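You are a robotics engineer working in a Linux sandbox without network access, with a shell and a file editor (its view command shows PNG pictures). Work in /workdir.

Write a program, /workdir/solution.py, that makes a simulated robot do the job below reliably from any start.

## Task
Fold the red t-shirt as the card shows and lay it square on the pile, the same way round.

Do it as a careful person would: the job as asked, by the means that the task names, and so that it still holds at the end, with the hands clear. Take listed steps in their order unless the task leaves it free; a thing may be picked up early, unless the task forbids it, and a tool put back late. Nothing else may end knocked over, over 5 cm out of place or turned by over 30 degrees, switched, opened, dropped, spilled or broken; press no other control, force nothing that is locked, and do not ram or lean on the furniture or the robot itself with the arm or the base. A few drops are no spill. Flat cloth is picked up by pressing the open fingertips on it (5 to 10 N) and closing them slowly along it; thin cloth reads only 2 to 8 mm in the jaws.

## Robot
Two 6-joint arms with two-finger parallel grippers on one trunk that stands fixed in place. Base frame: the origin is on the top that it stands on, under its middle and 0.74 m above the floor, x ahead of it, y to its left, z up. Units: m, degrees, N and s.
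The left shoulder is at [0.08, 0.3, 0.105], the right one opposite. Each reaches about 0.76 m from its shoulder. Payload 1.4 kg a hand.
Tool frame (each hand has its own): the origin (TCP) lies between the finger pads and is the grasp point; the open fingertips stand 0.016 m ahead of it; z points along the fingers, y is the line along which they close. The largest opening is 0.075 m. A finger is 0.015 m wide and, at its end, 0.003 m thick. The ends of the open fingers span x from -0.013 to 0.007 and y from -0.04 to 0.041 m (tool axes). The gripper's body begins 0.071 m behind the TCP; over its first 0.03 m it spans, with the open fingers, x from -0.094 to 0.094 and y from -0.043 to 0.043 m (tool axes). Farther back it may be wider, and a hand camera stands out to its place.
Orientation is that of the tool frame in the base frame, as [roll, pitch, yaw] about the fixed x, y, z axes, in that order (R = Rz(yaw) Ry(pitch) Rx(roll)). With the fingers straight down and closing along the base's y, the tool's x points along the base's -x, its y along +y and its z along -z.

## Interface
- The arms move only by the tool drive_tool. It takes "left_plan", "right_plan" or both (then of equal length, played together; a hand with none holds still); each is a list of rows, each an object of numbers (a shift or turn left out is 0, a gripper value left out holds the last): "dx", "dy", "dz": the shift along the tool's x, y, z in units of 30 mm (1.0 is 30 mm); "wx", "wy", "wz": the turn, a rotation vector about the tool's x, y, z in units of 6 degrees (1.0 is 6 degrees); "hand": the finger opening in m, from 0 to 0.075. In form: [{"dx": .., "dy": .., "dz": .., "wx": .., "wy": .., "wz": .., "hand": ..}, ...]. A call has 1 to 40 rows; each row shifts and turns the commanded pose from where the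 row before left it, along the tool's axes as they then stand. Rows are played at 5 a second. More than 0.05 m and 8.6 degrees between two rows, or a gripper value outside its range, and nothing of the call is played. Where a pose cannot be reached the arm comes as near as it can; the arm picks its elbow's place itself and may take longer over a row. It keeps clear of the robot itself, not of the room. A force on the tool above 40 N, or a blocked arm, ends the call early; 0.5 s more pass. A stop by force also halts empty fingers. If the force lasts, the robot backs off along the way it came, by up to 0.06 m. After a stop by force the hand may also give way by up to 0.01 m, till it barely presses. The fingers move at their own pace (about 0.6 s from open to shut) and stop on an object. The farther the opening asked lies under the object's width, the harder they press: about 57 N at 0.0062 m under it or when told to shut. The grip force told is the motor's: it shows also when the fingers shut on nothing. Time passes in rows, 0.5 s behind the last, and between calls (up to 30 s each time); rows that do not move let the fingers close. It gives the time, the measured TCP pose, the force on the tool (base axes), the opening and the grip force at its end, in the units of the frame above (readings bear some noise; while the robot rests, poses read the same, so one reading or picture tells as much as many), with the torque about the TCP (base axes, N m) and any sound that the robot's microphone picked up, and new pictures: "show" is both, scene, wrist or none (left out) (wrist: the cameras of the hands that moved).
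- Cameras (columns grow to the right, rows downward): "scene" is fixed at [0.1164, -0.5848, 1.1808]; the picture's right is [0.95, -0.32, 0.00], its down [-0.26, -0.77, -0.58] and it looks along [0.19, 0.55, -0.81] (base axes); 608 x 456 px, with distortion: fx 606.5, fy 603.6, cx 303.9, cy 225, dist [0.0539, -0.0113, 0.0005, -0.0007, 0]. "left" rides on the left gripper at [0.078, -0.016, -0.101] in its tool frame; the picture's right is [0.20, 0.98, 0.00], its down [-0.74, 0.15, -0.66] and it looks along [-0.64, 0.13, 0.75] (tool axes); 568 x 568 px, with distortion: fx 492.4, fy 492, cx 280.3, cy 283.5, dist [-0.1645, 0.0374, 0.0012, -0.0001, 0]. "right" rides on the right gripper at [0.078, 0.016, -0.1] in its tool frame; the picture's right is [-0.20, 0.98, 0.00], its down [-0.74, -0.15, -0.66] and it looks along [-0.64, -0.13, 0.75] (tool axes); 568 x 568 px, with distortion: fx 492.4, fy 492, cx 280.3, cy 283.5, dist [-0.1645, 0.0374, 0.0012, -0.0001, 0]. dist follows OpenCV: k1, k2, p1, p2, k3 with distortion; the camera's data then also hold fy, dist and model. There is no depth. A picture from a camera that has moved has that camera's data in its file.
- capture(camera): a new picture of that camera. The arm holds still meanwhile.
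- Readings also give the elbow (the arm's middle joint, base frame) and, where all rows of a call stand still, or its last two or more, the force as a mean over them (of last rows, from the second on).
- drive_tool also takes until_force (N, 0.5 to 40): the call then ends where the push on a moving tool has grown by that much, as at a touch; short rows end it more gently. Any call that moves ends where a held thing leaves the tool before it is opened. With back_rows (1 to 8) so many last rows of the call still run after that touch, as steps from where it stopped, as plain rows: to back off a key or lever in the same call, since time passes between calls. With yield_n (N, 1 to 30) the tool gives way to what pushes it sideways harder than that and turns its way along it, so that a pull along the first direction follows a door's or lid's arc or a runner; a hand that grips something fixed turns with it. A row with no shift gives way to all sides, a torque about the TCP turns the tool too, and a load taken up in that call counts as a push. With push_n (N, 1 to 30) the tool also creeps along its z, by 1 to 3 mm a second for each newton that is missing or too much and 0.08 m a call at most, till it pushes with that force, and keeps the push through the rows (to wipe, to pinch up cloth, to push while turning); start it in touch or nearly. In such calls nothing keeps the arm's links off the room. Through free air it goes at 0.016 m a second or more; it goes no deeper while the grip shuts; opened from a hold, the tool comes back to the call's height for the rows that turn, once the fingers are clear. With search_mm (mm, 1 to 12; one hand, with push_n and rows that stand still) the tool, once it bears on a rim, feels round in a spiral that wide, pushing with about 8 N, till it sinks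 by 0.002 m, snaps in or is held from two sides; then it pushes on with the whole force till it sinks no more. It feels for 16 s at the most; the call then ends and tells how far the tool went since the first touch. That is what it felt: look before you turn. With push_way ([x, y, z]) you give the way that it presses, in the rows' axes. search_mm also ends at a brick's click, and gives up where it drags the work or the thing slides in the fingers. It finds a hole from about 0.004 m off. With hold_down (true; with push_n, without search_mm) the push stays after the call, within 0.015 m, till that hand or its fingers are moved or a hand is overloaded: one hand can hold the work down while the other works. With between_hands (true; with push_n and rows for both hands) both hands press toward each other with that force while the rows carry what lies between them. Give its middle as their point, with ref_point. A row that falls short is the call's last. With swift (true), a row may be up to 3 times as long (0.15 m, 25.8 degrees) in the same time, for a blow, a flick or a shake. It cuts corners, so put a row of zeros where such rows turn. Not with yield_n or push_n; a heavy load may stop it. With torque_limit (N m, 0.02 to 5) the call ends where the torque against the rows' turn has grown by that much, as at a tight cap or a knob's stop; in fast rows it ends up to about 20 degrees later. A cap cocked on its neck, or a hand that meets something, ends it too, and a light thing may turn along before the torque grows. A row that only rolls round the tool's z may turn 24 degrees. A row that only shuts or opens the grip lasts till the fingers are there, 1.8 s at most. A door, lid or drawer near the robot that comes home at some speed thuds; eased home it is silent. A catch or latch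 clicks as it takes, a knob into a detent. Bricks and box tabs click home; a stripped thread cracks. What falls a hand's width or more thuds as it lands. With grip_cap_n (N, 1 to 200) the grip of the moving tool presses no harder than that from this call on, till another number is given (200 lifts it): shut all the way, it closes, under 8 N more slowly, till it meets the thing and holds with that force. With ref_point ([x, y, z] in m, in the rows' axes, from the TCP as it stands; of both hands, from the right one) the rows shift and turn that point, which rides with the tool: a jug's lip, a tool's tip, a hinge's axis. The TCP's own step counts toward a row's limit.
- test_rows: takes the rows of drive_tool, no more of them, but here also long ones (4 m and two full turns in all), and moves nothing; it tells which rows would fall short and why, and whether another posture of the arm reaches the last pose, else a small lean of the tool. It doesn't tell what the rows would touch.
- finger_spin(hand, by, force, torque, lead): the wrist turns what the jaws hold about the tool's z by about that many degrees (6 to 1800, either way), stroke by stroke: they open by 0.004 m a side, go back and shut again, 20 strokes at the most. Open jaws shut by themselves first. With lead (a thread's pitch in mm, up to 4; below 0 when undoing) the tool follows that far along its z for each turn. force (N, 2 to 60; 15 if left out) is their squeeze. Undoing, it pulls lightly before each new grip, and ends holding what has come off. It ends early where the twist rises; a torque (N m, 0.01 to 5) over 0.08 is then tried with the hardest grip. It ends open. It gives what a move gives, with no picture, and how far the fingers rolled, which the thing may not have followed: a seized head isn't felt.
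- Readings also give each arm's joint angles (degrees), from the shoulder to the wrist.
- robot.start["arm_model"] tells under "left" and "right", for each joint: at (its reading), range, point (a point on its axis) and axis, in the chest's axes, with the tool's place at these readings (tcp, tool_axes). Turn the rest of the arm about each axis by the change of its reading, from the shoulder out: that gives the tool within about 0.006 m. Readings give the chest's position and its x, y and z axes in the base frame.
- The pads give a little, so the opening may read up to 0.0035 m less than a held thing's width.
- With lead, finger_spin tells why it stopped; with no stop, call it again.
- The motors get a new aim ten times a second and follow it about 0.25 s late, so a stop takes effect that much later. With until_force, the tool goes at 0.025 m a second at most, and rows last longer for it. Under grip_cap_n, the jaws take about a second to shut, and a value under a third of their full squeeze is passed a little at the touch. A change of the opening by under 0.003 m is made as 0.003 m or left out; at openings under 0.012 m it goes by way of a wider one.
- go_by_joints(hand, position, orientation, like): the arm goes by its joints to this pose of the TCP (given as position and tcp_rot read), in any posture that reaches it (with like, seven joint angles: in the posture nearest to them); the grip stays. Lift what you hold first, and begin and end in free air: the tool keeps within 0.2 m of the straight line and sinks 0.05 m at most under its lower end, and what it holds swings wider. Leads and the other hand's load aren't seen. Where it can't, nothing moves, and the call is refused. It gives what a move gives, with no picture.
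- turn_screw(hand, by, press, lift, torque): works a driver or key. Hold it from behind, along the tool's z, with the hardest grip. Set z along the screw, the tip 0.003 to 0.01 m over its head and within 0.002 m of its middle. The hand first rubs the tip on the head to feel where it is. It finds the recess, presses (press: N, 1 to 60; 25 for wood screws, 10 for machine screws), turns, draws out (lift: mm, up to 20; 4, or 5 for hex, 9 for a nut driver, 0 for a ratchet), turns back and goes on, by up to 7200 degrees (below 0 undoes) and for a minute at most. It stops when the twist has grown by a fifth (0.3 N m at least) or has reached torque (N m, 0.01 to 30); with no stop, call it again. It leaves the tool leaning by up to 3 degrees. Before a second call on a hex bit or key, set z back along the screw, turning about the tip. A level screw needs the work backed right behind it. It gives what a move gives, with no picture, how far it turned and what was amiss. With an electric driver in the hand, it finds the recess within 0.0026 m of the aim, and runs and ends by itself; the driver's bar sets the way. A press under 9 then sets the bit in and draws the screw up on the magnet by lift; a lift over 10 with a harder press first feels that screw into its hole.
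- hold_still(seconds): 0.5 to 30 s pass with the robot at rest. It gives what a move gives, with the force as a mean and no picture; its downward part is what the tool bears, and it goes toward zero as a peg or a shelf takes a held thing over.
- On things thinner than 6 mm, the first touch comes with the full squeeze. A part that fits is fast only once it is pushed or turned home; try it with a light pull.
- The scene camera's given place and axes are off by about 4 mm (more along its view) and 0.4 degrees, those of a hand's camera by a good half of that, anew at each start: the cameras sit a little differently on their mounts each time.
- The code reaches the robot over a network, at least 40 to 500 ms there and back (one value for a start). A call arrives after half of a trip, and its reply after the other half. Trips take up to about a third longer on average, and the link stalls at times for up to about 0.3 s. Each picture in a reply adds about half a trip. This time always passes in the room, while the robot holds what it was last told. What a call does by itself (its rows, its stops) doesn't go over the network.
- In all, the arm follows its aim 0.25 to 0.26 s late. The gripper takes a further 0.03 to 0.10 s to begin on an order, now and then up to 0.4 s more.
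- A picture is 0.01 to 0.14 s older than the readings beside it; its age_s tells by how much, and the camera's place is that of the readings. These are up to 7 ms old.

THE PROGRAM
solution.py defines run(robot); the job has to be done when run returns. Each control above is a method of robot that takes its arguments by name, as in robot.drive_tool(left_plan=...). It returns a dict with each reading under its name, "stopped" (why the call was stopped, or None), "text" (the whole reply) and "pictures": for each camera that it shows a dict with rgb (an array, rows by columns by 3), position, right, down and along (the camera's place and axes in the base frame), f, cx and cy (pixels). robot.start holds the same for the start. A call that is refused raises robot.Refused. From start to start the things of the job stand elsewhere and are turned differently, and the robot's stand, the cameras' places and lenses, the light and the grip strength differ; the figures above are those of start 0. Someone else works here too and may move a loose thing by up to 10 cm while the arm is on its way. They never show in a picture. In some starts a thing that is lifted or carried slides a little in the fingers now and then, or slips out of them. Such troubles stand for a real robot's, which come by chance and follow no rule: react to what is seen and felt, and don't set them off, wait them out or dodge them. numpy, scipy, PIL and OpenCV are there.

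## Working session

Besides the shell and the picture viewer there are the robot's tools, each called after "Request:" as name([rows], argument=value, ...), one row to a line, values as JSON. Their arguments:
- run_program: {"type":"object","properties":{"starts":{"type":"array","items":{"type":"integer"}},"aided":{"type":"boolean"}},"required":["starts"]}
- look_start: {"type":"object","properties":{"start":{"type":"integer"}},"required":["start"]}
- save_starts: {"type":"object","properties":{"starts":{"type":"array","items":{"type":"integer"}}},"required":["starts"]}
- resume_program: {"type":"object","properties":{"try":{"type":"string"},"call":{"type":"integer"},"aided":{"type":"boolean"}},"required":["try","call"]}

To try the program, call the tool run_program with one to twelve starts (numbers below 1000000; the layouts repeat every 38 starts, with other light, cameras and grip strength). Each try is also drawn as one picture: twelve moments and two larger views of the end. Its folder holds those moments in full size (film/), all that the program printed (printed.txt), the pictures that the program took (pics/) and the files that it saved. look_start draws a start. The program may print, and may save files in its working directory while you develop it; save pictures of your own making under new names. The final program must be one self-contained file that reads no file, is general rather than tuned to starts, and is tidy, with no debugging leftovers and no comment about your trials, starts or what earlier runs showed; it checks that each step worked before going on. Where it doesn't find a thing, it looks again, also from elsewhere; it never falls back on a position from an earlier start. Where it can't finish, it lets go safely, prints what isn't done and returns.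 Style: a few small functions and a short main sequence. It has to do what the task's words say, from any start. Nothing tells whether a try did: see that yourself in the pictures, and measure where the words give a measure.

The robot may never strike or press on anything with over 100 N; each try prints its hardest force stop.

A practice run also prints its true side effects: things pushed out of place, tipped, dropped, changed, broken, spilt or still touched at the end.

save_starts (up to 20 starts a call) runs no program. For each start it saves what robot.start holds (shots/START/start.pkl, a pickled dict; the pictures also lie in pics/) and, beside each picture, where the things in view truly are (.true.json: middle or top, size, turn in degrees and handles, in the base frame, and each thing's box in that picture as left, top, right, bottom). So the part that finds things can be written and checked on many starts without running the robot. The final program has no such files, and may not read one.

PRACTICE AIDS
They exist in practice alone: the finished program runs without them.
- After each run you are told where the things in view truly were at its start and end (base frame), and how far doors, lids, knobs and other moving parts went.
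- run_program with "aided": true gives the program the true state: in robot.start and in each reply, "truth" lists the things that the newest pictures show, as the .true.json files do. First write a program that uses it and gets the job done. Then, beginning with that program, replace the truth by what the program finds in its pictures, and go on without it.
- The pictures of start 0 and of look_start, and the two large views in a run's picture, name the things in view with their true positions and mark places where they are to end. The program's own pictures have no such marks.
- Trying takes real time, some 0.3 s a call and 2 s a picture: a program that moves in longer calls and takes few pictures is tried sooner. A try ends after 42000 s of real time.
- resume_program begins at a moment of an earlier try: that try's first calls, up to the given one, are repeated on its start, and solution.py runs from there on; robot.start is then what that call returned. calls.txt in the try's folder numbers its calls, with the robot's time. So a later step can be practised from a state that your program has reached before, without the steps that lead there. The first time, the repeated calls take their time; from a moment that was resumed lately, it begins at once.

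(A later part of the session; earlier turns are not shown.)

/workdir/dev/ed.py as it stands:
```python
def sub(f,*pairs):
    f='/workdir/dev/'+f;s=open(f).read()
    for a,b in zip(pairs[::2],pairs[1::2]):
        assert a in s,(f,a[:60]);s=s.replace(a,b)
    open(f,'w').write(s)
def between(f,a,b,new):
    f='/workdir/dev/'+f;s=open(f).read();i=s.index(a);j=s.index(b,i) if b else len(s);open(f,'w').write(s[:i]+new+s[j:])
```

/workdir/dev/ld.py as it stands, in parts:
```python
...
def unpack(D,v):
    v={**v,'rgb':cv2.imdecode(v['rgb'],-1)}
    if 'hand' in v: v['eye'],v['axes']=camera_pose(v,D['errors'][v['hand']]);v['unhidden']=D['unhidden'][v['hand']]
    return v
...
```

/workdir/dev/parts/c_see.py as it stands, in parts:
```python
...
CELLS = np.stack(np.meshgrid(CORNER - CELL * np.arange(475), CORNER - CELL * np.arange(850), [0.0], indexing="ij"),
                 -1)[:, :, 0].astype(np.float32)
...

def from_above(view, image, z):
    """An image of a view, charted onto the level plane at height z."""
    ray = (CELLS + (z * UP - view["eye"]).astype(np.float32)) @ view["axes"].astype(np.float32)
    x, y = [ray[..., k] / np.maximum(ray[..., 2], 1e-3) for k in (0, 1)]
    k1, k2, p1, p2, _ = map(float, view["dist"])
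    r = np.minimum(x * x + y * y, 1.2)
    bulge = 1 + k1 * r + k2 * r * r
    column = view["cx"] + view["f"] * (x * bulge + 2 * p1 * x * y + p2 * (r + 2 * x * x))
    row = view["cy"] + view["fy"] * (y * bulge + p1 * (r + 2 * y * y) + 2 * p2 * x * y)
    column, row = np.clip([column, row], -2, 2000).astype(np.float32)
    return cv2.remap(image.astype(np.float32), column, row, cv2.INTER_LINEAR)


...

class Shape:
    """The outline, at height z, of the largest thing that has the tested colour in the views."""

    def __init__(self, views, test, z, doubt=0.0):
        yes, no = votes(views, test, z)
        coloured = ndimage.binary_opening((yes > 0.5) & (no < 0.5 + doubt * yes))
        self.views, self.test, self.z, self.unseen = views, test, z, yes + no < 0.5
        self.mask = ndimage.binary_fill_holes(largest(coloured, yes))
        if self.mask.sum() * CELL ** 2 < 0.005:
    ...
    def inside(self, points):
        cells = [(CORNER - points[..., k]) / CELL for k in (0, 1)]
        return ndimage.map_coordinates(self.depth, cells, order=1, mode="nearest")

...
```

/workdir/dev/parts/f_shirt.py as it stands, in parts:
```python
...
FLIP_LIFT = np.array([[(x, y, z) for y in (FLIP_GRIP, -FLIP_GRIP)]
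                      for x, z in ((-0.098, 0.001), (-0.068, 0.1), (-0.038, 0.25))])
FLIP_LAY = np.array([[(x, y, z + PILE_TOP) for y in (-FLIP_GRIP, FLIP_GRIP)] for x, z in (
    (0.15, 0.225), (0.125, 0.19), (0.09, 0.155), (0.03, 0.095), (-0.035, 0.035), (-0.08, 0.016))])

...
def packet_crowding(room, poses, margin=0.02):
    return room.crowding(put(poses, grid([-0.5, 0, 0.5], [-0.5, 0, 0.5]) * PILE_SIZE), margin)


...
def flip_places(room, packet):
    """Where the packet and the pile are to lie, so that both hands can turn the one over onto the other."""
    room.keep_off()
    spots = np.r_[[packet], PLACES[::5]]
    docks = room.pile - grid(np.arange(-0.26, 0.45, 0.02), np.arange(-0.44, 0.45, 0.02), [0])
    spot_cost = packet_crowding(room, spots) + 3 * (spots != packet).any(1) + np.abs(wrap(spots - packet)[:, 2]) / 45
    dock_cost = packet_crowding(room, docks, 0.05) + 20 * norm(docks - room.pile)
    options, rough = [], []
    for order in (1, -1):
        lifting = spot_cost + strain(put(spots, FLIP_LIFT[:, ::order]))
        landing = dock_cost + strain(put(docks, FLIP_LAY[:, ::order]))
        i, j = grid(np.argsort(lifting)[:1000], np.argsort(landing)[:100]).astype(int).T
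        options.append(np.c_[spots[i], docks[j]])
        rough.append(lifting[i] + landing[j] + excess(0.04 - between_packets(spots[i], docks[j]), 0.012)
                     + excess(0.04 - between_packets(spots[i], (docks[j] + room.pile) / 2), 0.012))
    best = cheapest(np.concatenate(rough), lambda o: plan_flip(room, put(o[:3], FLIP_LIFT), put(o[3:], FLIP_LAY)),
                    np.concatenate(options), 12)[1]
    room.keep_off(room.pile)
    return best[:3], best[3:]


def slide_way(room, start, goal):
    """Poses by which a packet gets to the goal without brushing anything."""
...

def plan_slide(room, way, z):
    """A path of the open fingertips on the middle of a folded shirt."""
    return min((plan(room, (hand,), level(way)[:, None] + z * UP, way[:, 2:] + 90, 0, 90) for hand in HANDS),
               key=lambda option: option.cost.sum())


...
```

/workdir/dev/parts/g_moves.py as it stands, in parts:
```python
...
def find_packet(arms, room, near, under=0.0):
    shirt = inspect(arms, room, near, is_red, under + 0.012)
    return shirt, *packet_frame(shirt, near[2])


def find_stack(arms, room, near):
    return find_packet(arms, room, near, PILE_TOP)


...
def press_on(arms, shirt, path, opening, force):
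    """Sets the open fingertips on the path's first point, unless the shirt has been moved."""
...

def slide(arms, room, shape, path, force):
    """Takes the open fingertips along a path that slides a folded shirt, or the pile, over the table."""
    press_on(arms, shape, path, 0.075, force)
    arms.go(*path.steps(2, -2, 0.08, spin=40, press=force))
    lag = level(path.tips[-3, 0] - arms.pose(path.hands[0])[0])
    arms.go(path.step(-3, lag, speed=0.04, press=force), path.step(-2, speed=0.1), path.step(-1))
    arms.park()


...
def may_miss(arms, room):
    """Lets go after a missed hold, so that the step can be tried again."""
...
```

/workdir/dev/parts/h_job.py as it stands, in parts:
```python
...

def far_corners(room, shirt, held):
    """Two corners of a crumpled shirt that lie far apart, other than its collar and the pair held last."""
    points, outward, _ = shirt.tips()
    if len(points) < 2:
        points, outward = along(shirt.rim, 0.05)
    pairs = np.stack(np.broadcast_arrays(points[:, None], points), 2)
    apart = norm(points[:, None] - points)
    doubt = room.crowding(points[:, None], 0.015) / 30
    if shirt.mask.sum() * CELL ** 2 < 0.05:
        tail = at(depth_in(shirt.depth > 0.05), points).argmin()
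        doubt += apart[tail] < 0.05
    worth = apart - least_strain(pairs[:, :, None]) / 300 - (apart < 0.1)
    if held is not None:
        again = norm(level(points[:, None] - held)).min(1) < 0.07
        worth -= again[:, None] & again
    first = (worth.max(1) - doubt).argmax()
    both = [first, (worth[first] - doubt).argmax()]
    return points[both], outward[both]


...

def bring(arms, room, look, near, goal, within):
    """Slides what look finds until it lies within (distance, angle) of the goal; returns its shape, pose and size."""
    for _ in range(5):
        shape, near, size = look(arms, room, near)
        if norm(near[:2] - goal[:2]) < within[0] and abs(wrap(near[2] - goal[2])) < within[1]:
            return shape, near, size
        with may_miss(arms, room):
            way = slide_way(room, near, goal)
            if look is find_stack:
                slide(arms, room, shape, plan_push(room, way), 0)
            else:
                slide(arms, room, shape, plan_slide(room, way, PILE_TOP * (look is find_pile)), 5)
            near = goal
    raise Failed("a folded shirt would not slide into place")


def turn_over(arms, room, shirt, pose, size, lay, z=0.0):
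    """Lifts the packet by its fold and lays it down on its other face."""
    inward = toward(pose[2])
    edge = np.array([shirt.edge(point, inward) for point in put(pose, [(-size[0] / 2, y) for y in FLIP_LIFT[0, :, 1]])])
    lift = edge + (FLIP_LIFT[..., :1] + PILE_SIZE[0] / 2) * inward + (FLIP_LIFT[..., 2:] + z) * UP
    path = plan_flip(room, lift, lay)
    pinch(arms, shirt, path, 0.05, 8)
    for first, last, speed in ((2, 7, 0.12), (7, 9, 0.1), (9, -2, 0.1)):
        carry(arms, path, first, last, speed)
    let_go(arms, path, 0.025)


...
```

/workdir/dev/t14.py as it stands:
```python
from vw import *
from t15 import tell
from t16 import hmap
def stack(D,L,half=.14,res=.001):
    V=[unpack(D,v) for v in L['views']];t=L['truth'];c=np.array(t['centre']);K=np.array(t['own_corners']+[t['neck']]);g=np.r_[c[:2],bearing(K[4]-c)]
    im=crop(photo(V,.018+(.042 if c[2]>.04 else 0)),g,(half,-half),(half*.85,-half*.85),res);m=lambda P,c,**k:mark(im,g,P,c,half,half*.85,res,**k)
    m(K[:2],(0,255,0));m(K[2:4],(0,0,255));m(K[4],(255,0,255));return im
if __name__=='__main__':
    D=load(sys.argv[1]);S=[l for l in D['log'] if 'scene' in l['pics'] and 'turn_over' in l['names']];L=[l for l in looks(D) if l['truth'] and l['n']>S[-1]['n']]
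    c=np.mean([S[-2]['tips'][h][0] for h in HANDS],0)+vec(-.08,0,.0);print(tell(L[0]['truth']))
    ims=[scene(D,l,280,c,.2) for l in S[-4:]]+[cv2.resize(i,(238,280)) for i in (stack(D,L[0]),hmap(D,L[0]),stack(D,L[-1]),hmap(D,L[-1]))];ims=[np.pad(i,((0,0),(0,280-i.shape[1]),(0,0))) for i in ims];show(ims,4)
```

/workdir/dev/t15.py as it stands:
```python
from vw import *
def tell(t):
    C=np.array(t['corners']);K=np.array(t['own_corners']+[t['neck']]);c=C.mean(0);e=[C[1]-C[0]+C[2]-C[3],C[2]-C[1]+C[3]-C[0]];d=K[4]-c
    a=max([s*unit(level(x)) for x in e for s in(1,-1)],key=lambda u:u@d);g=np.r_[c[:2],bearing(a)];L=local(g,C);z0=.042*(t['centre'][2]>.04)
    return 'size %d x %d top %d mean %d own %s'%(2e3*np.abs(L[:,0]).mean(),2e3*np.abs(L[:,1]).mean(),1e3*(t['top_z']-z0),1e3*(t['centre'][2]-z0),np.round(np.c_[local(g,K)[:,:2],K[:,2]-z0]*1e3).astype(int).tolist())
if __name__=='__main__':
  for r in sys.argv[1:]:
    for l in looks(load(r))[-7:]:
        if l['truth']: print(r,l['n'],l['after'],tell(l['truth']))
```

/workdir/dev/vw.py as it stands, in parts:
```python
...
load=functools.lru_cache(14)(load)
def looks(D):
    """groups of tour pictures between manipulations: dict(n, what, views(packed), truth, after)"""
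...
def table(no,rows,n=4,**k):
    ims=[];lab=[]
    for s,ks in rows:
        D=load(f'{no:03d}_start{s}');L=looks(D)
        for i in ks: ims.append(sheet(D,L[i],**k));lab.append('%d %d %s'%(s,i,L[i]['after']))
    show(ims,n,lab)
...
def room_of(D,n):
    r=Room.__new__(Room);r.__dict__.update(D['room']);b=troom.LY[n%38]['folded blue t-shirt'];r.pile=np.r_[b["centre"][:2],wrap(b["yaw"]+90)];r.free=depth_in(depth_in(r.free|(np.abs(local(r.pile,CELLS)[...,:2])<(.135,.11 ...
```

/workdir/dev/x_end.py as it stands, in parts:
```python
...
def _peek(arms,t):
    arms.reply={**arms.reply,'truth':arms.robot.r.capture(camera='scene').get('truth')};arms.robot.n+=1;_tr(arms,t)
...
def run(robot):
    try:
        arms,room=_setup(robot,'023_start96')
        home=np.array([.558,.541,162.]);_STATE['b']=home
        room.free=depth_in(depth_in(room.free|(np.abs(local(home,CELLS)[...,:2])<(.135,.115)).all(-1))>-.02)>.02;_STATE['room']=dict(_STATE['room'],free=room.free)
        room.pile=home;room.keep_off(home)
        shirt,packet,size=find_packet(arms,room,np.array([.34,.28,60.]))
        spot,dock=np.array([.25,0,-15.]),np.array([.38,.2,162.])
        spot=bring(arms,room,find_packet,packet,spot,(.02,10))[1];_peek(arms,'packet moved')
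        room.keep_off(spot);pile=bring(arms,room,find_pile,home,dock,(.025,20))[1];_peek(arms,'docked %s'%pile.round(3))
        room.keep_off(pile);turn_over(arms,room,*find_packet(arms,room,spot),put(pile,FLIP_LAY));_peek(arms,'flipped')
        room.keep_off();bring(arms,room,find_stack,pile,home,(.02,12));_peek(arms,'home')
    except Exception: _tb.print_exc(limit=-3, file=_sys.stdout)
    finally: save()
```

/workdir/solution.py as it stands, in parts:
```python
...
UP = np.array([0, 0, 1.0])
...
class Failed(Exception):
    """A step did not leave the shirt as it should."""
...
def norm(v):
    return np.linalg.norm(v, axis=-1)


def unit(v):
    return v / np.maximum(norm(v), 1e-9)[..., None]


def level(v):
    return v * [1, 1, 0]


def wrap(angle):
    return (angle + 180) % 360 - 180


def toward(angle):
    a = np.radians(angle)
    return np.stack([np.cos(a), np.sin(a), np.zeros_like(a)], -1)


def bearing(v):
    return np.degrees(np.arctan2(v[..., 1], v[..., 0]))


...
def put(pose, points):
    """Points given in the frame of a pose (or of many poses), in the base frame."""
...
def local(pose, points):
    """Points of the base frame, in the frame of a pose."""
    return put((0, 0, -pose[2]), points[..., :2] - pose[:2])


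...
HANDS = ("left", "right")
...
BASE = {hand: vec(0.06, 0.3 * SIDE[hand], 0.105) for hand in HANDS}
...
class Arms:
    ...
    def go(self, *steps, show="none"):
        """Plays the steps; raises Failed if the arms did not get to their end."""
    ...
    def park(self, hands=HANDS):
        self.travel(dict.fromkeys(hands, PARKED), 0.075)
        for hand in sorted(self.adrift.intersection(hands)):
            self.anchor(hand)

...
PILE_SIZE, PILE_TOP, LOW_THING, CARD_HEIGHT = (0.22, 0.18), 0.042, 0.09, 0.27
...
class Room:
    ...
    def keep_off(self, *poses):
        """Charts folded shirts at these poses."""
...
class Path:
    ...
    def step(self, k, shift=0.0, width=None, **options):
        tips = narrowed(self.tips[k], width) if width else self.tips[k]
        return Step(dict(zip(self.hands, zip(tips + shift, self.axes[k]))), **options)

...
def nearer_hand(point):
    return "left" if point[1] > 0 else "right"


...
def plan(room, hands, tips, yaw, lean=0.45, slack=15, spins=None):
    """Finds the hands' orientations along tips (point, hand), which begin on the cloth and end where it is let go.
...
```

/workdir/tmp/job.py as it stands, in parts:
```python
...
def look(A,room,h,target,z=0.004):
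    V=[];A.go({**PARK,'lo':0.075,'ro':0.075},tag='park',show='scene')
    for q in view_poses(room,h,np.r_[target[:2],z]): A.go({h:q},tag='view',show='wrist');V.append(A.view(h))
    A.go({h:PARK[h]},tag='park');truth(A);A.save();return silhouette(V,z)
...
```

View /workdir/tmp/t.png

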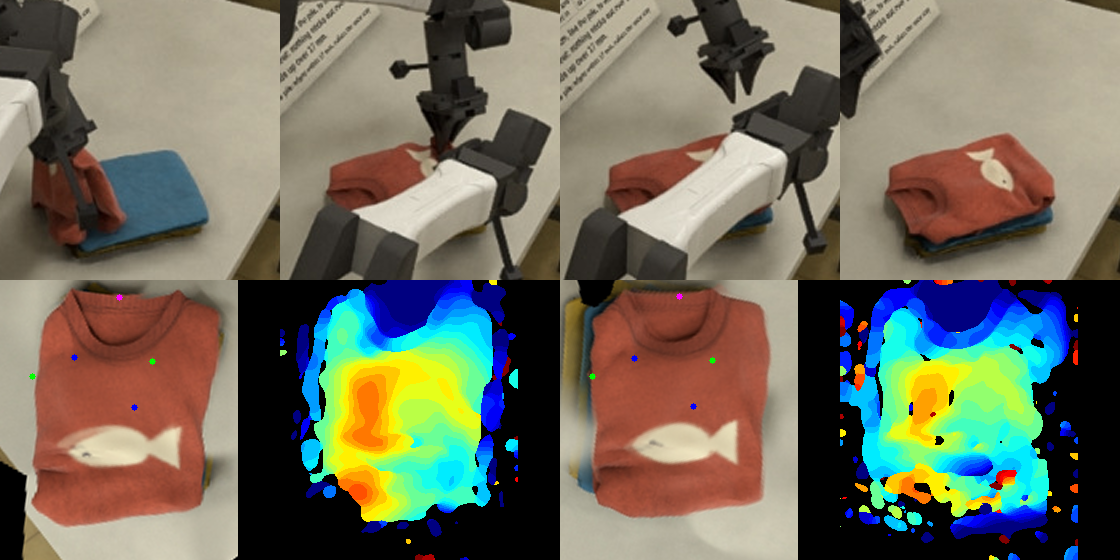

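```bash
cd /workdir/dev; python - <<'E'
from ed import *
f='parts/f_shirt.py'
sub(f,'((-0.098, 0.001), (-0.068, 0.1)','((-0.1, 0.006), (-0.068, 0.1)',
'''    dock_cost = packet_crowding(room, docks, 0.05) + 20 * norm(docks - room.pile)
''','''    dock_cost = packet_crowding(room, docks, 0.05) + 20 * np.abs(local(room.pile, docks)).sum(1)
''')
between(f,'def plan_slide',None,'''def plan_either(room, tips, yaw, lean, slack):
    """The path of whichever hand goes along tips better."""
    return min((plan(room, (hand,), tips[:, None], yaw[:, None], lean, slack) for hand in HANDS),
               key=lambda option: option.cost.sum())


def plan_slide(room, start, goal):
    """A path of the open fingertips on the middle of the packet, and where that ends up."""
    way = slide_way(room, start, goal)
    return plan_either(room, level(way), way[:, 2] + 90, 0, 90), goal


def plan_tow(room, start, goal):
    """A path of the shut fingertips on the pile, ahead of its middle so that it trails straight."""
    way = slide_way(room, start, np.r_[goal[:2], start[2]])
    tips = level(way) + 0.06 * unit(level(goal - start)) + PILE_TOP * UP
    return plan_either(room, tips, bearing(tips - BASE[nearer_hand(start)]), 0, 90), way[-1]


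def plan_push(room, start, goal):
    """A path of the open fingertips square on a side of the pile, for one leg of its way to the goal."""
    options = []
    for face, depth in zip((0, 90, 180, 270), np.tile(PILE_SIZE, 2) / 2):
        ahead, aside, _ = local(start + (0, 0, face), goal)
        if ahead > 0.008 + 0.15 * abs(aside):
            length = min(ahead, 0.22)
            change = np.clip([aside, wrap(goal[2] - start[2])], *np.outer([-length, length], [0.15, 40]))
            way = np.linspace(start, np.r_[put(start + (0, 0, face), (length, change[0]))[:2], start[2] + change[1]], 5)
            tips = put(way + (0, 0, face), (-depth - 0.01, 0, 0.02))
            tips[0] -= 0.03 * toward(start[2] + face)
            path = plan_either(room, tips, way[:, 2] + face, -0.8, 0)
            options.append((path.cost.sum() + packet_crowding(room, way).sum() + 50 * ahead, path, way[-1]))
    if not options:
        raise Failed("the pile would not turn back")
    return min(options, key=lambda option: option[0])[1:]


''')
c='parts/c_see.py'
sub(c,'''def from_above(view, image, z):
    """An image of a view, charted onto the level plane at height z."""
    ray = (CELLS +''','''def from_above(view, image, z, cells=CELLS):
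    """An image of a view, charted onto the level plane at height z."""
    ray = (cells.astype(np.float32) +''','''class Shape:''','''def relief(views, cells, levels):
    """For each cell, the level at which the views agree best on the cloth's weave, and how well they do."""
    weaves, scores = [], []
    for view in views:
        red = np.log(view["rgb"][..., 0].astype(np.float32) + 8)
        weave = cv2.GaussianBlur(red, (0, 0), 0.9) - cv2.GaussianBlur(red, (0, 0), 4)
        weave /= np.sqrt(cv2.GaussianBlur(weave ** 2, (0, 0), 5) + 1e-5)
        weaves.append(np.dstack([weave, np.ones_like(weave)]) * view["unhidden"][..., None])
    for z in levels:
        charts = np.array([from_above(view, weave, z, cells) for view, weave in zip(views, weaves)])
        pairs = cv2.GaussianBlur(charts.sum(0) ** 2 - (charts ** 2).sum(0), (0, 0), 6)
        scores.append(pairs[..., 0] / (pairs[..., 1] + 0.6))
    return levels[np.argmax(scores, 0)], np.max(scores, 0)


class Shape:''')
g='parts/g_moves.py'
sub(g,'''def slide(arms, room, shape, path, force):
    """Takes the open fingertips along a path that slides a folded shirt, or the pile, over the table."""
    press_on(arms, shape, path, 0.075, force)''','''def slide(arms, shape, path, opening, force):
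    """Takes the fingertips along a path that slides the packet, or the pile, over the table."""
    press_on(arms, shape, path, opening, force)''')
h='parts/h_job.py'
between(h,'def bring(','def turn_over','''def bring(arms, room, means, near, goal, within):
    """Slides a thing until it lies within (distance, angle) of the goal; returns its shape, pose and size."""
    look, plan_way, *touch = means
    for _ in range(7):
        shape, near, size = look(arms, room, near)
        if norm(near[:2] - goal[:2]) < within[0] and abs(wrap(near[2] - goal[2])) < within[1]:
            return shape, near, size
        with may_miss(arms, room):
            path, end = plan_way(room, near, goal)
            slide(arms, shape, path, *touch)
            near = end
    raise Failed("a folded shirt would not slide into place")


''')
sub(h,'def far_corners(','''# How a thing is slid: the look for it, the way of the fingertips, their opening and their force.
SLIDE_PACKET = find_packet, plan_slide, 0.075, 5
TOW_PILE = find_pile, plan_tow, 0, 6
PUSH_PILE = find_stack, plan_push, 0.075, 0


def far_corners(''')
between('x_end.py','        spot=bring(','    except','''        spot=bring(arms,room,SLIDE_PACKET,packet,spot,(.02,10))[1];_peek(arms,'packet moved')
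        room.keep_off(spot);pile=bring(arms,room,TOW_PILE,home,dock,(.035,180))[1];_peek(arms,'docked %s'%pile.round(3))
        room.keep_off(pile);turn_over(arms,room,*find_packet(arms,room,spot),put(pile,FLIP_LAY));_peek(arms,'flipped')
        for _ in range(2):
            shirt,pose,size=find_stack(arms,room,pile)
            cells=put(pose,np.stack(np.meshgrid(np.arange(-.12,.12,.001),np.arange(-.1,.1,.001)),-1));H,Q=relief(shirt.views,cells,PILE_TOP+np.arange(0,.06,.002))
            H=np.where((Q>.2)&(shirt.inside(cells)>.012),H-PILE_TOP,0);print('relief',np.percentile(H[H>0],[10,50,90,99]).round(3));H=cv2.GaussianBlur(H,(0,0),3)
            for k in range(4):
                i=np.unravel_index(H.argmax(),H.shape)
                if H[i]<.03: break
                p=cells[i];print('pat',local(pose,p).round(3),H[i].round(3));H[norm(cells-p)<.04]=0
                path=plan_either(room,np.array([p+(PILE_TOP+.012)*UP,p+(PILE_TOP+.0125)*UP]),np.array([pose[2]+90]*2),0,0)
                press_on(arms,shirt,path,.03,0);arms.go(path.step(0,speed=.15));arms.park()
            _peek(arms,'patted')
        room.keep_off();bring(arms,room,PUSH_PILE,pile,home,(.025,20));_peek(arms,'home')
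''')
E
cat parts/*.py harness.py x_log.py x_end.py > ../solution.py; python - <<'E'
from vw import *
D=load('029_start96');L=[l for l in looks(D) if l['n']==243][0];V=[unpack(D,v) for v in L['views']];pose=np.array([.392,.221,183.]);t=time.time()
cells=put(pose,np.stack(np.meshgrid(np.arange(-.12,.12,.001),np.arange(-.1,.1,.001)),-1));H,Q=relief(V,cells,PILE_TOP+np.arange(0,.06,.002));print(time.time()-t,np.percentile(H[Q>.2]-PILE_TOP,[10,50,90,99]),(Q>.2).mean())
room=room_of(load('023_start96'),96);home=room.pile;d=np.array([.38,.2,162.]);room.keep_off();print(plan_tow(room,home,d)[0].cost.round())
for _ in range(3): p,d=plan_push(room,d,home);print(p.hands,p.cost.round(),d.round(3))
E
```

```text
0.12756943702697754 [0.006 0.024 0.034 0.038] 0.7674583333333334
[0. 0. 0. 0. 0. 0. 0. 0. 0. 0. 0. 0.]
('left',) [0. 0. 1. 0. 0. 0. 0. 0.] [  0.479   0.399 162.   ]
('left',) [0. 0. 0. 1. 0. 0. 0. 0.] [  0.551   0.543 162.   ]Traceback (most recent call last):
  File "<stdin>", line 5, in <module>
  File "<string>", line 1234, in plan_push
ld.Failed: the pile would not turn back
```

Request:
resume_program(try="023_start96", call=177, aided=true)

```text
start 96: the program ran to its end; ended at 738 s after 122 calls; force stops 0; side effects: none; picture: runs/030_start96/film.png
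truly, at the start (base frame, m): red t-shirt middle [0.283, 0.213, 0.028], its own corners (two of the hem, then the upper outer ends) [[0.323, 0.161, 0.002], [0.353, 0.248, 0.002], [0.345, 0.288, 0.001], [0.269, 0.121, 0.001]], the middle of its top edge [0.216, 0.29, 0.002], 20% lying open; folded blue t-shirt middle [0.558, 0.541, 0.031], turned 72.0 degrees; folded yellow t-shirt middle [0.553, 0.554, 0.01], turned 70.0 degrees; folding card middle [0.28, 0.715, 0.133], turned 49.0 degrees
truly, at the end (base frame, m): red t-shirt middle [0.567, 0.527, 0.055], its own corners (two of the hem, then the upper outer ends) [[0.464, 0.513, 0.048], [0.524, 0.591, 0.049], [0.497, 0.501, 0.068], [0.562, 0.555, 0.046]], the middle of its top edge [0.453, 0.561, 0.037], 27% lying open; folded yellow t-shirt middle [0.556, 0.487, 0.01], turned 55.0 degrees; folding card middle [0.28, 0.715, 0.133], turned 49.0 degrees; folded blue t-shirt middle [0.566, 0.526, 0.031], turned 65.0 degrees
resumed at 177 ['park', 'let_go', 'fold_over', 'fold_hem'] 437.7 437.7
packet moved pile [558, 541, 162] red [[217, 694], [10, 685], [34, 508], [230, 518]] top 0.039 z 0.012 own [[11, 674, 10], [56, 563, 18], [96, 657, 6], [134, 586, 24], [15, 607, 2]]
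docked [  0.405   0.186 138.65 ] pile [408, 184, 138] red [[43, 357], [-142, 264], [-49, 112], [127, 202]] top 0.039 z 0.012 own [[-137, 255, 10], [-51, 171, 18], [-52, 273, 6], [12, 225, 24], [-106, 195, 2]]
flipped pile [418, 176, 137] red [[121, 73], [-95, 82], [-86, -86], [117, -81]] top 0.08 z 0.057 own [[88, 54, 49], [64, -40, 50], [52, 55, 73], [17, -21, 47], [123, 18, 38]]
relief [0.016 0.024 0.032 0.036]
pat [0.028 0.051 0.   ] 0.036
pat [0.052 0.019 0.   ] 0.032
pat [-0.011  0.06   0.   ] 0.032
pat [ 0.028 -0.013  0.   ] 0.03
patted pile [418, 176, 137] red [[123, 74], [-95, 82], [-86, -86], [117, -81]] top 0.075 z 0.055 own [[89, 56, 48], [66, -40, 49], [54, 55, 67], [18, -22, 46], [127, 18, 36]]
relief [0.014 0.022 0.028 0.036]
pat [-0.089  0.044  0.   ] 0.046
patted pile [418, 176, 137] red [[123, 74], [-97, 82], [-86, -86], [117, -81]] top 0.074 z 0.054 own [[89, 56, 48], [66, -40, 49], [54, 55, 67], [18, -22, 46], [127, 18, 36]]
home pile [566, 526, 155] red [[119, 67], [-100, 77], [-87, -90], [117, -82]] top 0.077 z 0.055 own [[87, 55, 48], [66, -41, 49], [52, 52, 68], [16, -25, 46], [117, 16, 37]]
```

```bash
cd /workdir/dev; cut -c1-150 ../runs/030_start96/notes.txt | grep -v "tour<\|fit<\|park<\|strayed\|press_on<run\|path run\|# *[0-9]* run" | sed 's/real=[0-9]* //' | tail -34; python t14.py 030_start96
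```

```text
#216 press_on<pinch<turn_over t=539 rows=8S l[178, 95, 92] e[-1, 2, -4] F[-1, 1, 0] o0.0500 r[155, -38, 92] e[5, 2, -4] F[1, 0, 1] o0.0496
#217 press_on<pinch<turn_over t=541 rows=5S l[187, 86, 7] e[7, -7, 1] F[-3, 3, 16] o0.0498 r[154, -39, 7] e[5, 2, 1] F[-1, -2, 16] o0.0496
#218 pinch<turn_over<run t=547 rows=3 l[184, 89, 24] e[4, -3, -1] F[1, -1, -1] o0.0059 r[159, -33, 28] e[9, 7, 2] F[1, 1, -2] o0.0082
#219 carry<turn_over<run t=553 rows=26 l[331, 329, 256] e[-7, -6, -11] F[-2, -3, -1] o0.0057 r[254, 237, 258] e[7, 4, -9] F[2, 4, 2] o0.0080
#220 carry<turn_over<run t=556 rows=6 l[379, 291, 189] e[-3, -5, -7] F[-3, -2, -2] o0.0057 r[301, 196, 191] e[8, 2, -6] F[-2, -3, -3] o0.0080
#221 carry<turn_over<run t=559 rows=13 l[502, 181, 59] e[-9, -3, 1] F[-1, 1, 5] o0.0057 r[424, 85, 58] e[4, 4, 0] F[-2, 0, 2] o0.0080
#222 let_go<turn_over<run t=562 rows=6S l[532, 163, 147] e[2, -3, -2] F[4, -1, 2] o0.0247 r[443, 64, 149] e[3, 0, 0] F[5, 2, 1] o0.0249
    packet_frame<find_packet [0.407, 0.184, 139.21] [0.216, 0.176]
    packet_frame<find_packet [0.405, 0.184, 140.13] [0.22, 0.176]
    packet_frame<find_packet [0.405, 0.184, 139.29] [0.219, 0.176]
    path slide [0, 7, 2, 2, 1, 1, 1, 0] spins [180] cpu 7 rss 284
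#261 press_on<slide<bring t=647 rows=9S l[520, 88, 108] e[1, 2, -2] F[-6, 3, -2] o0.0749
#262 press_on<slide<bring t=649 rows=5 l[518, 86, 16] e[0, 0, -4] F[1, -1, 1] o0.0749
#263 slide<bring<run t=652 rows=10 l[436, 194, 22] e[11, -9, 2] F[6, -4, 3] o0.0749
#264 slide<bring<run t=654 rows=7 l[440, 183, 110] e[1, 1, -3] F[-2, 2, -3] o0.0749
    packet_frame<find_packet [0.317, 0.278, 145.195] [0.218, 0.177]
    path slide [0, 0, 0, 0, 0, 0, 0, 0] spins [0] cpu 7 rss 284
#270 press_on<slide<bring t=668 rows=4S l[243, 169, 104] e[0, -3, -6] F[0, 1, 0] o0.0749
#271 press_on<slide<bring t=670 rows=5 l[242, 170, 15] e[-1, -1, -5] F[0, 1, 1] o0.0749
#272 slide<bring<run t=674 rows=18 l[428, 342, 22] e[2, -9, 2] F[-4, -1, 2] o0.0749
#273 slide<bring<run t=676 rows=6 l[408, 332, 107] e[0, -1, -7] F[-4, 0, -2] o0.0749
    packet_frame<find_packet [0.461, 0.44, 151.635] [0.215, 0.17]
    path slide [0, 2, 0, 0, 0, 0, 0, 0] spins [0] cpu 8 rss 284
#279 press_on<slide<bring t=692 rows=7 l[328, 512, 105] e[-1, 2, -5] F[-3, -4, -2] o0.0749
#280 press_on<slide<bring t=694 rows=5 l[329, 510, 16] e[-1, -1, -4] F[1, 1, 1] o0.0749
#281 slide<bring<run t=696 rows=7 l[386, 481, 16] e[-3, 0, -4] F[2, 2, 1] o0.0749
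#282 slide<bring<run t=698 rows=5 l[364, 492, 109] e[-2, 1, -4] F[0, -1, -2] o0.0749
    packet_frame<find_packet [0.492, 0.428, 153.995] [0.209, 0.172]
    path slide [0, 0, 0, 0, 0, 1, 0, 0] spins [0] cpu 8 rss 284
#288 press_on<slide<bring t=712 rows=6S l[436, 310, 105] e[2, -1, -5] F[-3, 1, 0] o0.0749
#289 press_on<slide<bring t=714 rows=5 l[434, 311, 16] e[-1, 0, -4] F[0, -2, 0] o0.0749
#290 slide<bring<run t=717 rows=14 l[526, 441, 24] e[4, -7, 4] F[-5, -2, 1] o0.0749
#291 slide<bring<run t=720 rows=5 l[509, 426, 112] e[0, -1, -1] F[0, 0, 1] o0.0749
    packet_frame<find_packet [0.555, 0.532, 159.215] [0.21, 0.172]
size 209 x 161 top 38 mean 15 own [[73, 58, 7], [51, -36, 8], [38, 59, 31], [3, -18, 5], [109, 22, -4]]
225 [16. 24. 34. 36.] 0.46
293 [12. 18. 28. 36.] 0.39
```

View /workdir/tmp/t.png

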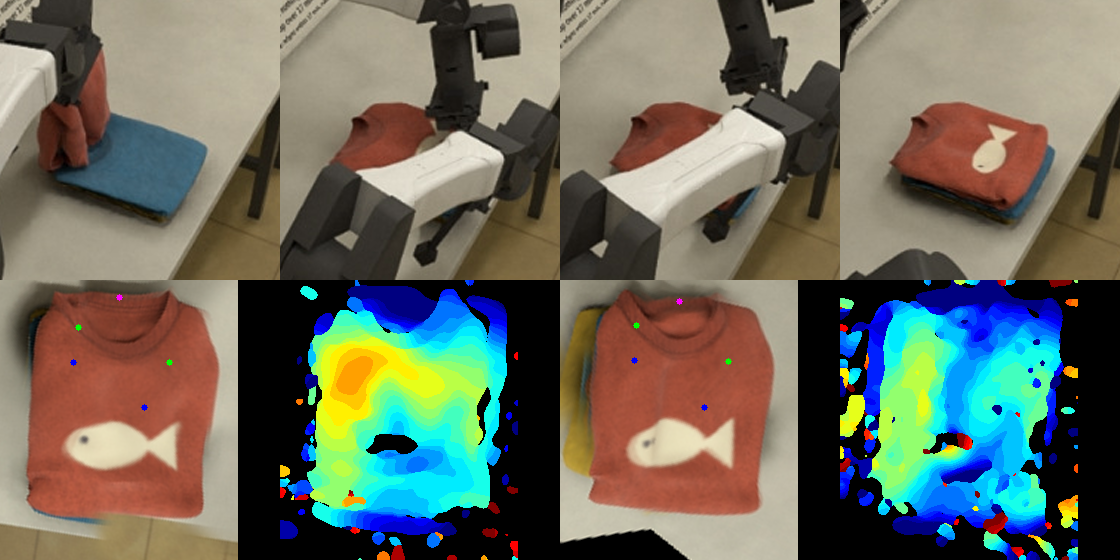

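```bash
cd /workdir/dev; python - <<'E'
from ed import *
f='parts/f_shirt.py'
sub(f,'(-depth - 0.01, 0, 0.02))','(-depth - 0.01, 0, 0.006))','bearing(tips - BASE[nearer_hand(start)]), 0, 90)','way[:, 2], 0, 90)',
'(0.15, 0.225), (0.125, 0.19), (0.09, 0.155), (0.03, 0.095), (-0.035, 0.035), (-0.08, 0.016)','(0.145, 0.225), (0.118, 0.19), (0.08, 0.155), (0.02, 0.095), (-0.042, 0.035), (-0.085, 0.016)',
'A path of the open fingertips square on a side of the pile, for one leg of its way to the goal.','A path of the open fingertips square on the pile\'s lowest shirt, for one leg of its way to the goal.')
E
for s in 79 83 87 94 96 107 110 88; do echo "== $s"; grep -A0 "carry<hang_and_lay<lay_over\|carry<hang_and_lay<lay_by_hem\|half_frames<\|tighten<hang" ../runs/023_start$s/notes.txt | python -c "
import sys,re
o=[];last=None
for l in sys.stdin:
    if 'half_frames' in l: o.append('['+' '.join(l.split()[1:])[:24]+']');last=None
    elif 'tighten<hang_and_lay<' in l: pass
    elif 'tighten' in l: o.append('span'+l.split()[-1])
    else:
        k='F' if 'lay_over' in l else 'hem'
        if k!=last: o.append(k+':'+'/'.join(x[4:] for x in re.findall(r'o0\.\d+',l)))
        last=k
print(' '.join(o))"; done
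```

```text
== 79
span0.437 hem: span0.283 F:029/022 span0.395 hem: [side 1 off 0.005] hem: F:029/018 span0.409 hem: [side 1 off -0.02]
== 83
span0.439 hem: span0.282 F:029/025 span0.392 hem: [side 1 off 0.007] hem: F:035/023 span0.402 hem: [side 1 off 0.003]
== 87
span0.457 hem: span0.28 F:020/026 span0.405 hem: [side -1 off 0.032] hem: F:017/030 span0.378 hem: [side -1 off 0.034] hem: F:023/030 span0.38 hem: [side -1 off 0.037] hem: F:030/033 span0.368 hem: [side -1 off 0.053] hem: F:030/030 span0.382 hem: [side -1 off 0.035] hem: F:033/026 span0.371 hem: [side -1 off 0.043] hem: F:030/030 span0.377
== 94
span0.286 hem: span0.498 span0.504 span0.282 F:034/022 span0.38 hem: [side 1 off 0.016] hem: F:038/032 span0.384 hem: [side 1 off 0.013]
== 96
span0.431 hem: span0.296 F:034/019 span0.389 hem: [side 1 off 0.004] hem: F:023/027 span0.384 hem: [side 1 off 0.009]
== 107
span0.401 hem: span0.299 span0.298 F:036/021 span0.382 hem: [side 1 off 0.029] hem: [side 1 off 0.031] hem: [side 1 off 0.033] hem: [side 1 off 0.035] hem: [side 1 off 0.03] hem: [side 1 off 0.028] hem: F:030/027 span0.36
== 110
span0.441 hem: span0.281 F:018/030 span0.4 hem: [side -1 off 0.03] hem: F:021/030 span0.399 hem: [side -1 off 0.037] hem: F:018/039 span0.395 hem: [side -1 off 0.037] hem: F:023/028 span0.397 hem: [side -1 off 0.041] hem: F:018/030 span0.398 hem: [side -1 off 0.034] hem: F:025/028 span0.389 hem: [side -1 off 0.046] hem: F:030/032 span0.382
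== 88
span0.437 hem: span0.283 F:021/028 span0.36
```

```bash
cd /workdir/dev; cat t11.py t12.py; python - <<'E'
from vw import *
for s in (79,83,87,94,96,107,110):
    print(s,[(i,l['after']) for i,l in enumerate(looks(load(f'023_start{s}')))][:12])
E
```

```text
from vw import *
ims=[];lab=[]
for a in sys.argv[2:]:
    s,i,side=map(int,a.split(','));D=load(f'{int(sys.argv[1]):03d}_start{s}');L=looks(D)[i];V=[unpack(D,v) for v in L['views']];S=Shape(V,is_red,.004,.1);t=L['truth'];K=np.array(t['own_corners']+[t['neck']])
    g,c=half_frames(S,side);y=(.12,-.27) if side>0 else (.27,-.12);im=crop(photo(V),g,(.03,-.47),y,.0013);m=lambda P,c,**k:mark(im,g,P,c,.03,y[0],.0013,**k)
    m(put(g,sided(HALF_FOLDED,side)),(255,255,0),line=True);m(put(c,NECK),(0,255,255),line=True);m(K,(0,0,255))
    for p in [p for p in D['paths'] if p['n']>=L['n']][:1]: m(p['tips'][1],(0,255,0))
    for p in [p for p in D['paths'] if p['n']<L['n']][-1:]: m(p['tips'][-3],(255,255,255))
    ims.append(im[:,::side]);lab.append('%d/%d off %d true %d'%(s,i,-side*local(g,c)[1]*1e3,-side*local(g,K[4])[1]*1e3))
show(ims,4,lab)
from vw import *
ims=[];lab=[]
for a in sys.argv[2:]:
    s,i,side=map(int,a.split(','));D=load(f'{int(sys.argv[1]):03d}_start{s}');L=looks(D)[i];V=[unpack(D,v) for v in L['views']];S=Shape(V,is_red,.004,.1);t=L['truth'];K=np.array(t['own_corners']+[t['neck']])
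    g,c=flat_frames(S);im=crop(photo(V),g,(.45,-.04),(.21,-.21),.0014);m=lambda P,c,**k:mark(im,g,P,c,.45,.21,.0014,**k)
    m(put(g,end_of(.17,BODY)),(255,255,0),line=True);m(put(c,NECK),(0,255,255),line=True);m(K,(0,0,255))
    for p in [p for p in D['paths'] if p['n']>=L['n']][:1]: m(p['tips'][1],(0,255,0))
    for p in [p for p in D['paths'] if p['n']<L['n']][-1:]: m(p['tips'][-3],(255,255,255))
    ims.append(im[:,::side]);lab.append('%d/%d L%d w%d'%(s,i,local(g,K[4])[0]*1e3,norm(K[0]-K[1])*1e3))
show(ims,4,lab)
79 [(0, 'start'), (1, 'corners'), (2, 'hem'), (3, 'lay_over'), (4, 'lay_over'), (5, 'second_side')]
83 [(0, 'start'), (1, 'corners'), (2, 'hem'), (3, 'lay_over'), (4, 'lay_over'), (5, 'second_side')]
87 [(0, 'start'), (1, 'corners'), (2, 'hem'), (3, 'lay_over'), (4, 'lay_over'), (5, 'lay_over'), (6, 'lay_over'), (7, 'lay_over'), (8, 'lay_over')]
94 [(0, 'start'), (1, 'corners'), (2, 'corners'), (3, 'corners'), (4, 'hem'), (5, 'lay_over'), (6, 'lay_over'), (7, 'second_side'), (8, 'hem'), (9, 'slide'), (10, 'turn_packet_over'), (11, 'slide')]
96 [(0, 'start'), (1, 'corners'), (2, 'hem'), (3, 'lay_over'), (4, 'lay_over'), (5, 'second_side'), (6, 'hem'), (7, 'slide'), (8, 'turn_packet_over'), (9, 'slide'), (10, 'slide'), (11, 'slide')]
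107 [(0, 'start'), (1, 'corners'), (2, 'corners'), (3, 'hem'), (4, 'lay_over'), (5, 'lay_over'), (6, 'lay_over'), (7, 'lay_over'), (8, 'lay_over'), (9, 'lay_over')]
110 [(0, 'start'), (1, 'corners'), (2, 'hem'), (3, 'hem'), (4, 'lay_over'), (5, 'lay_over'), (6, 'lay_over'), (7, 'lay_over'), (8, 'lay_over'), (9, 'lay_over')]
```

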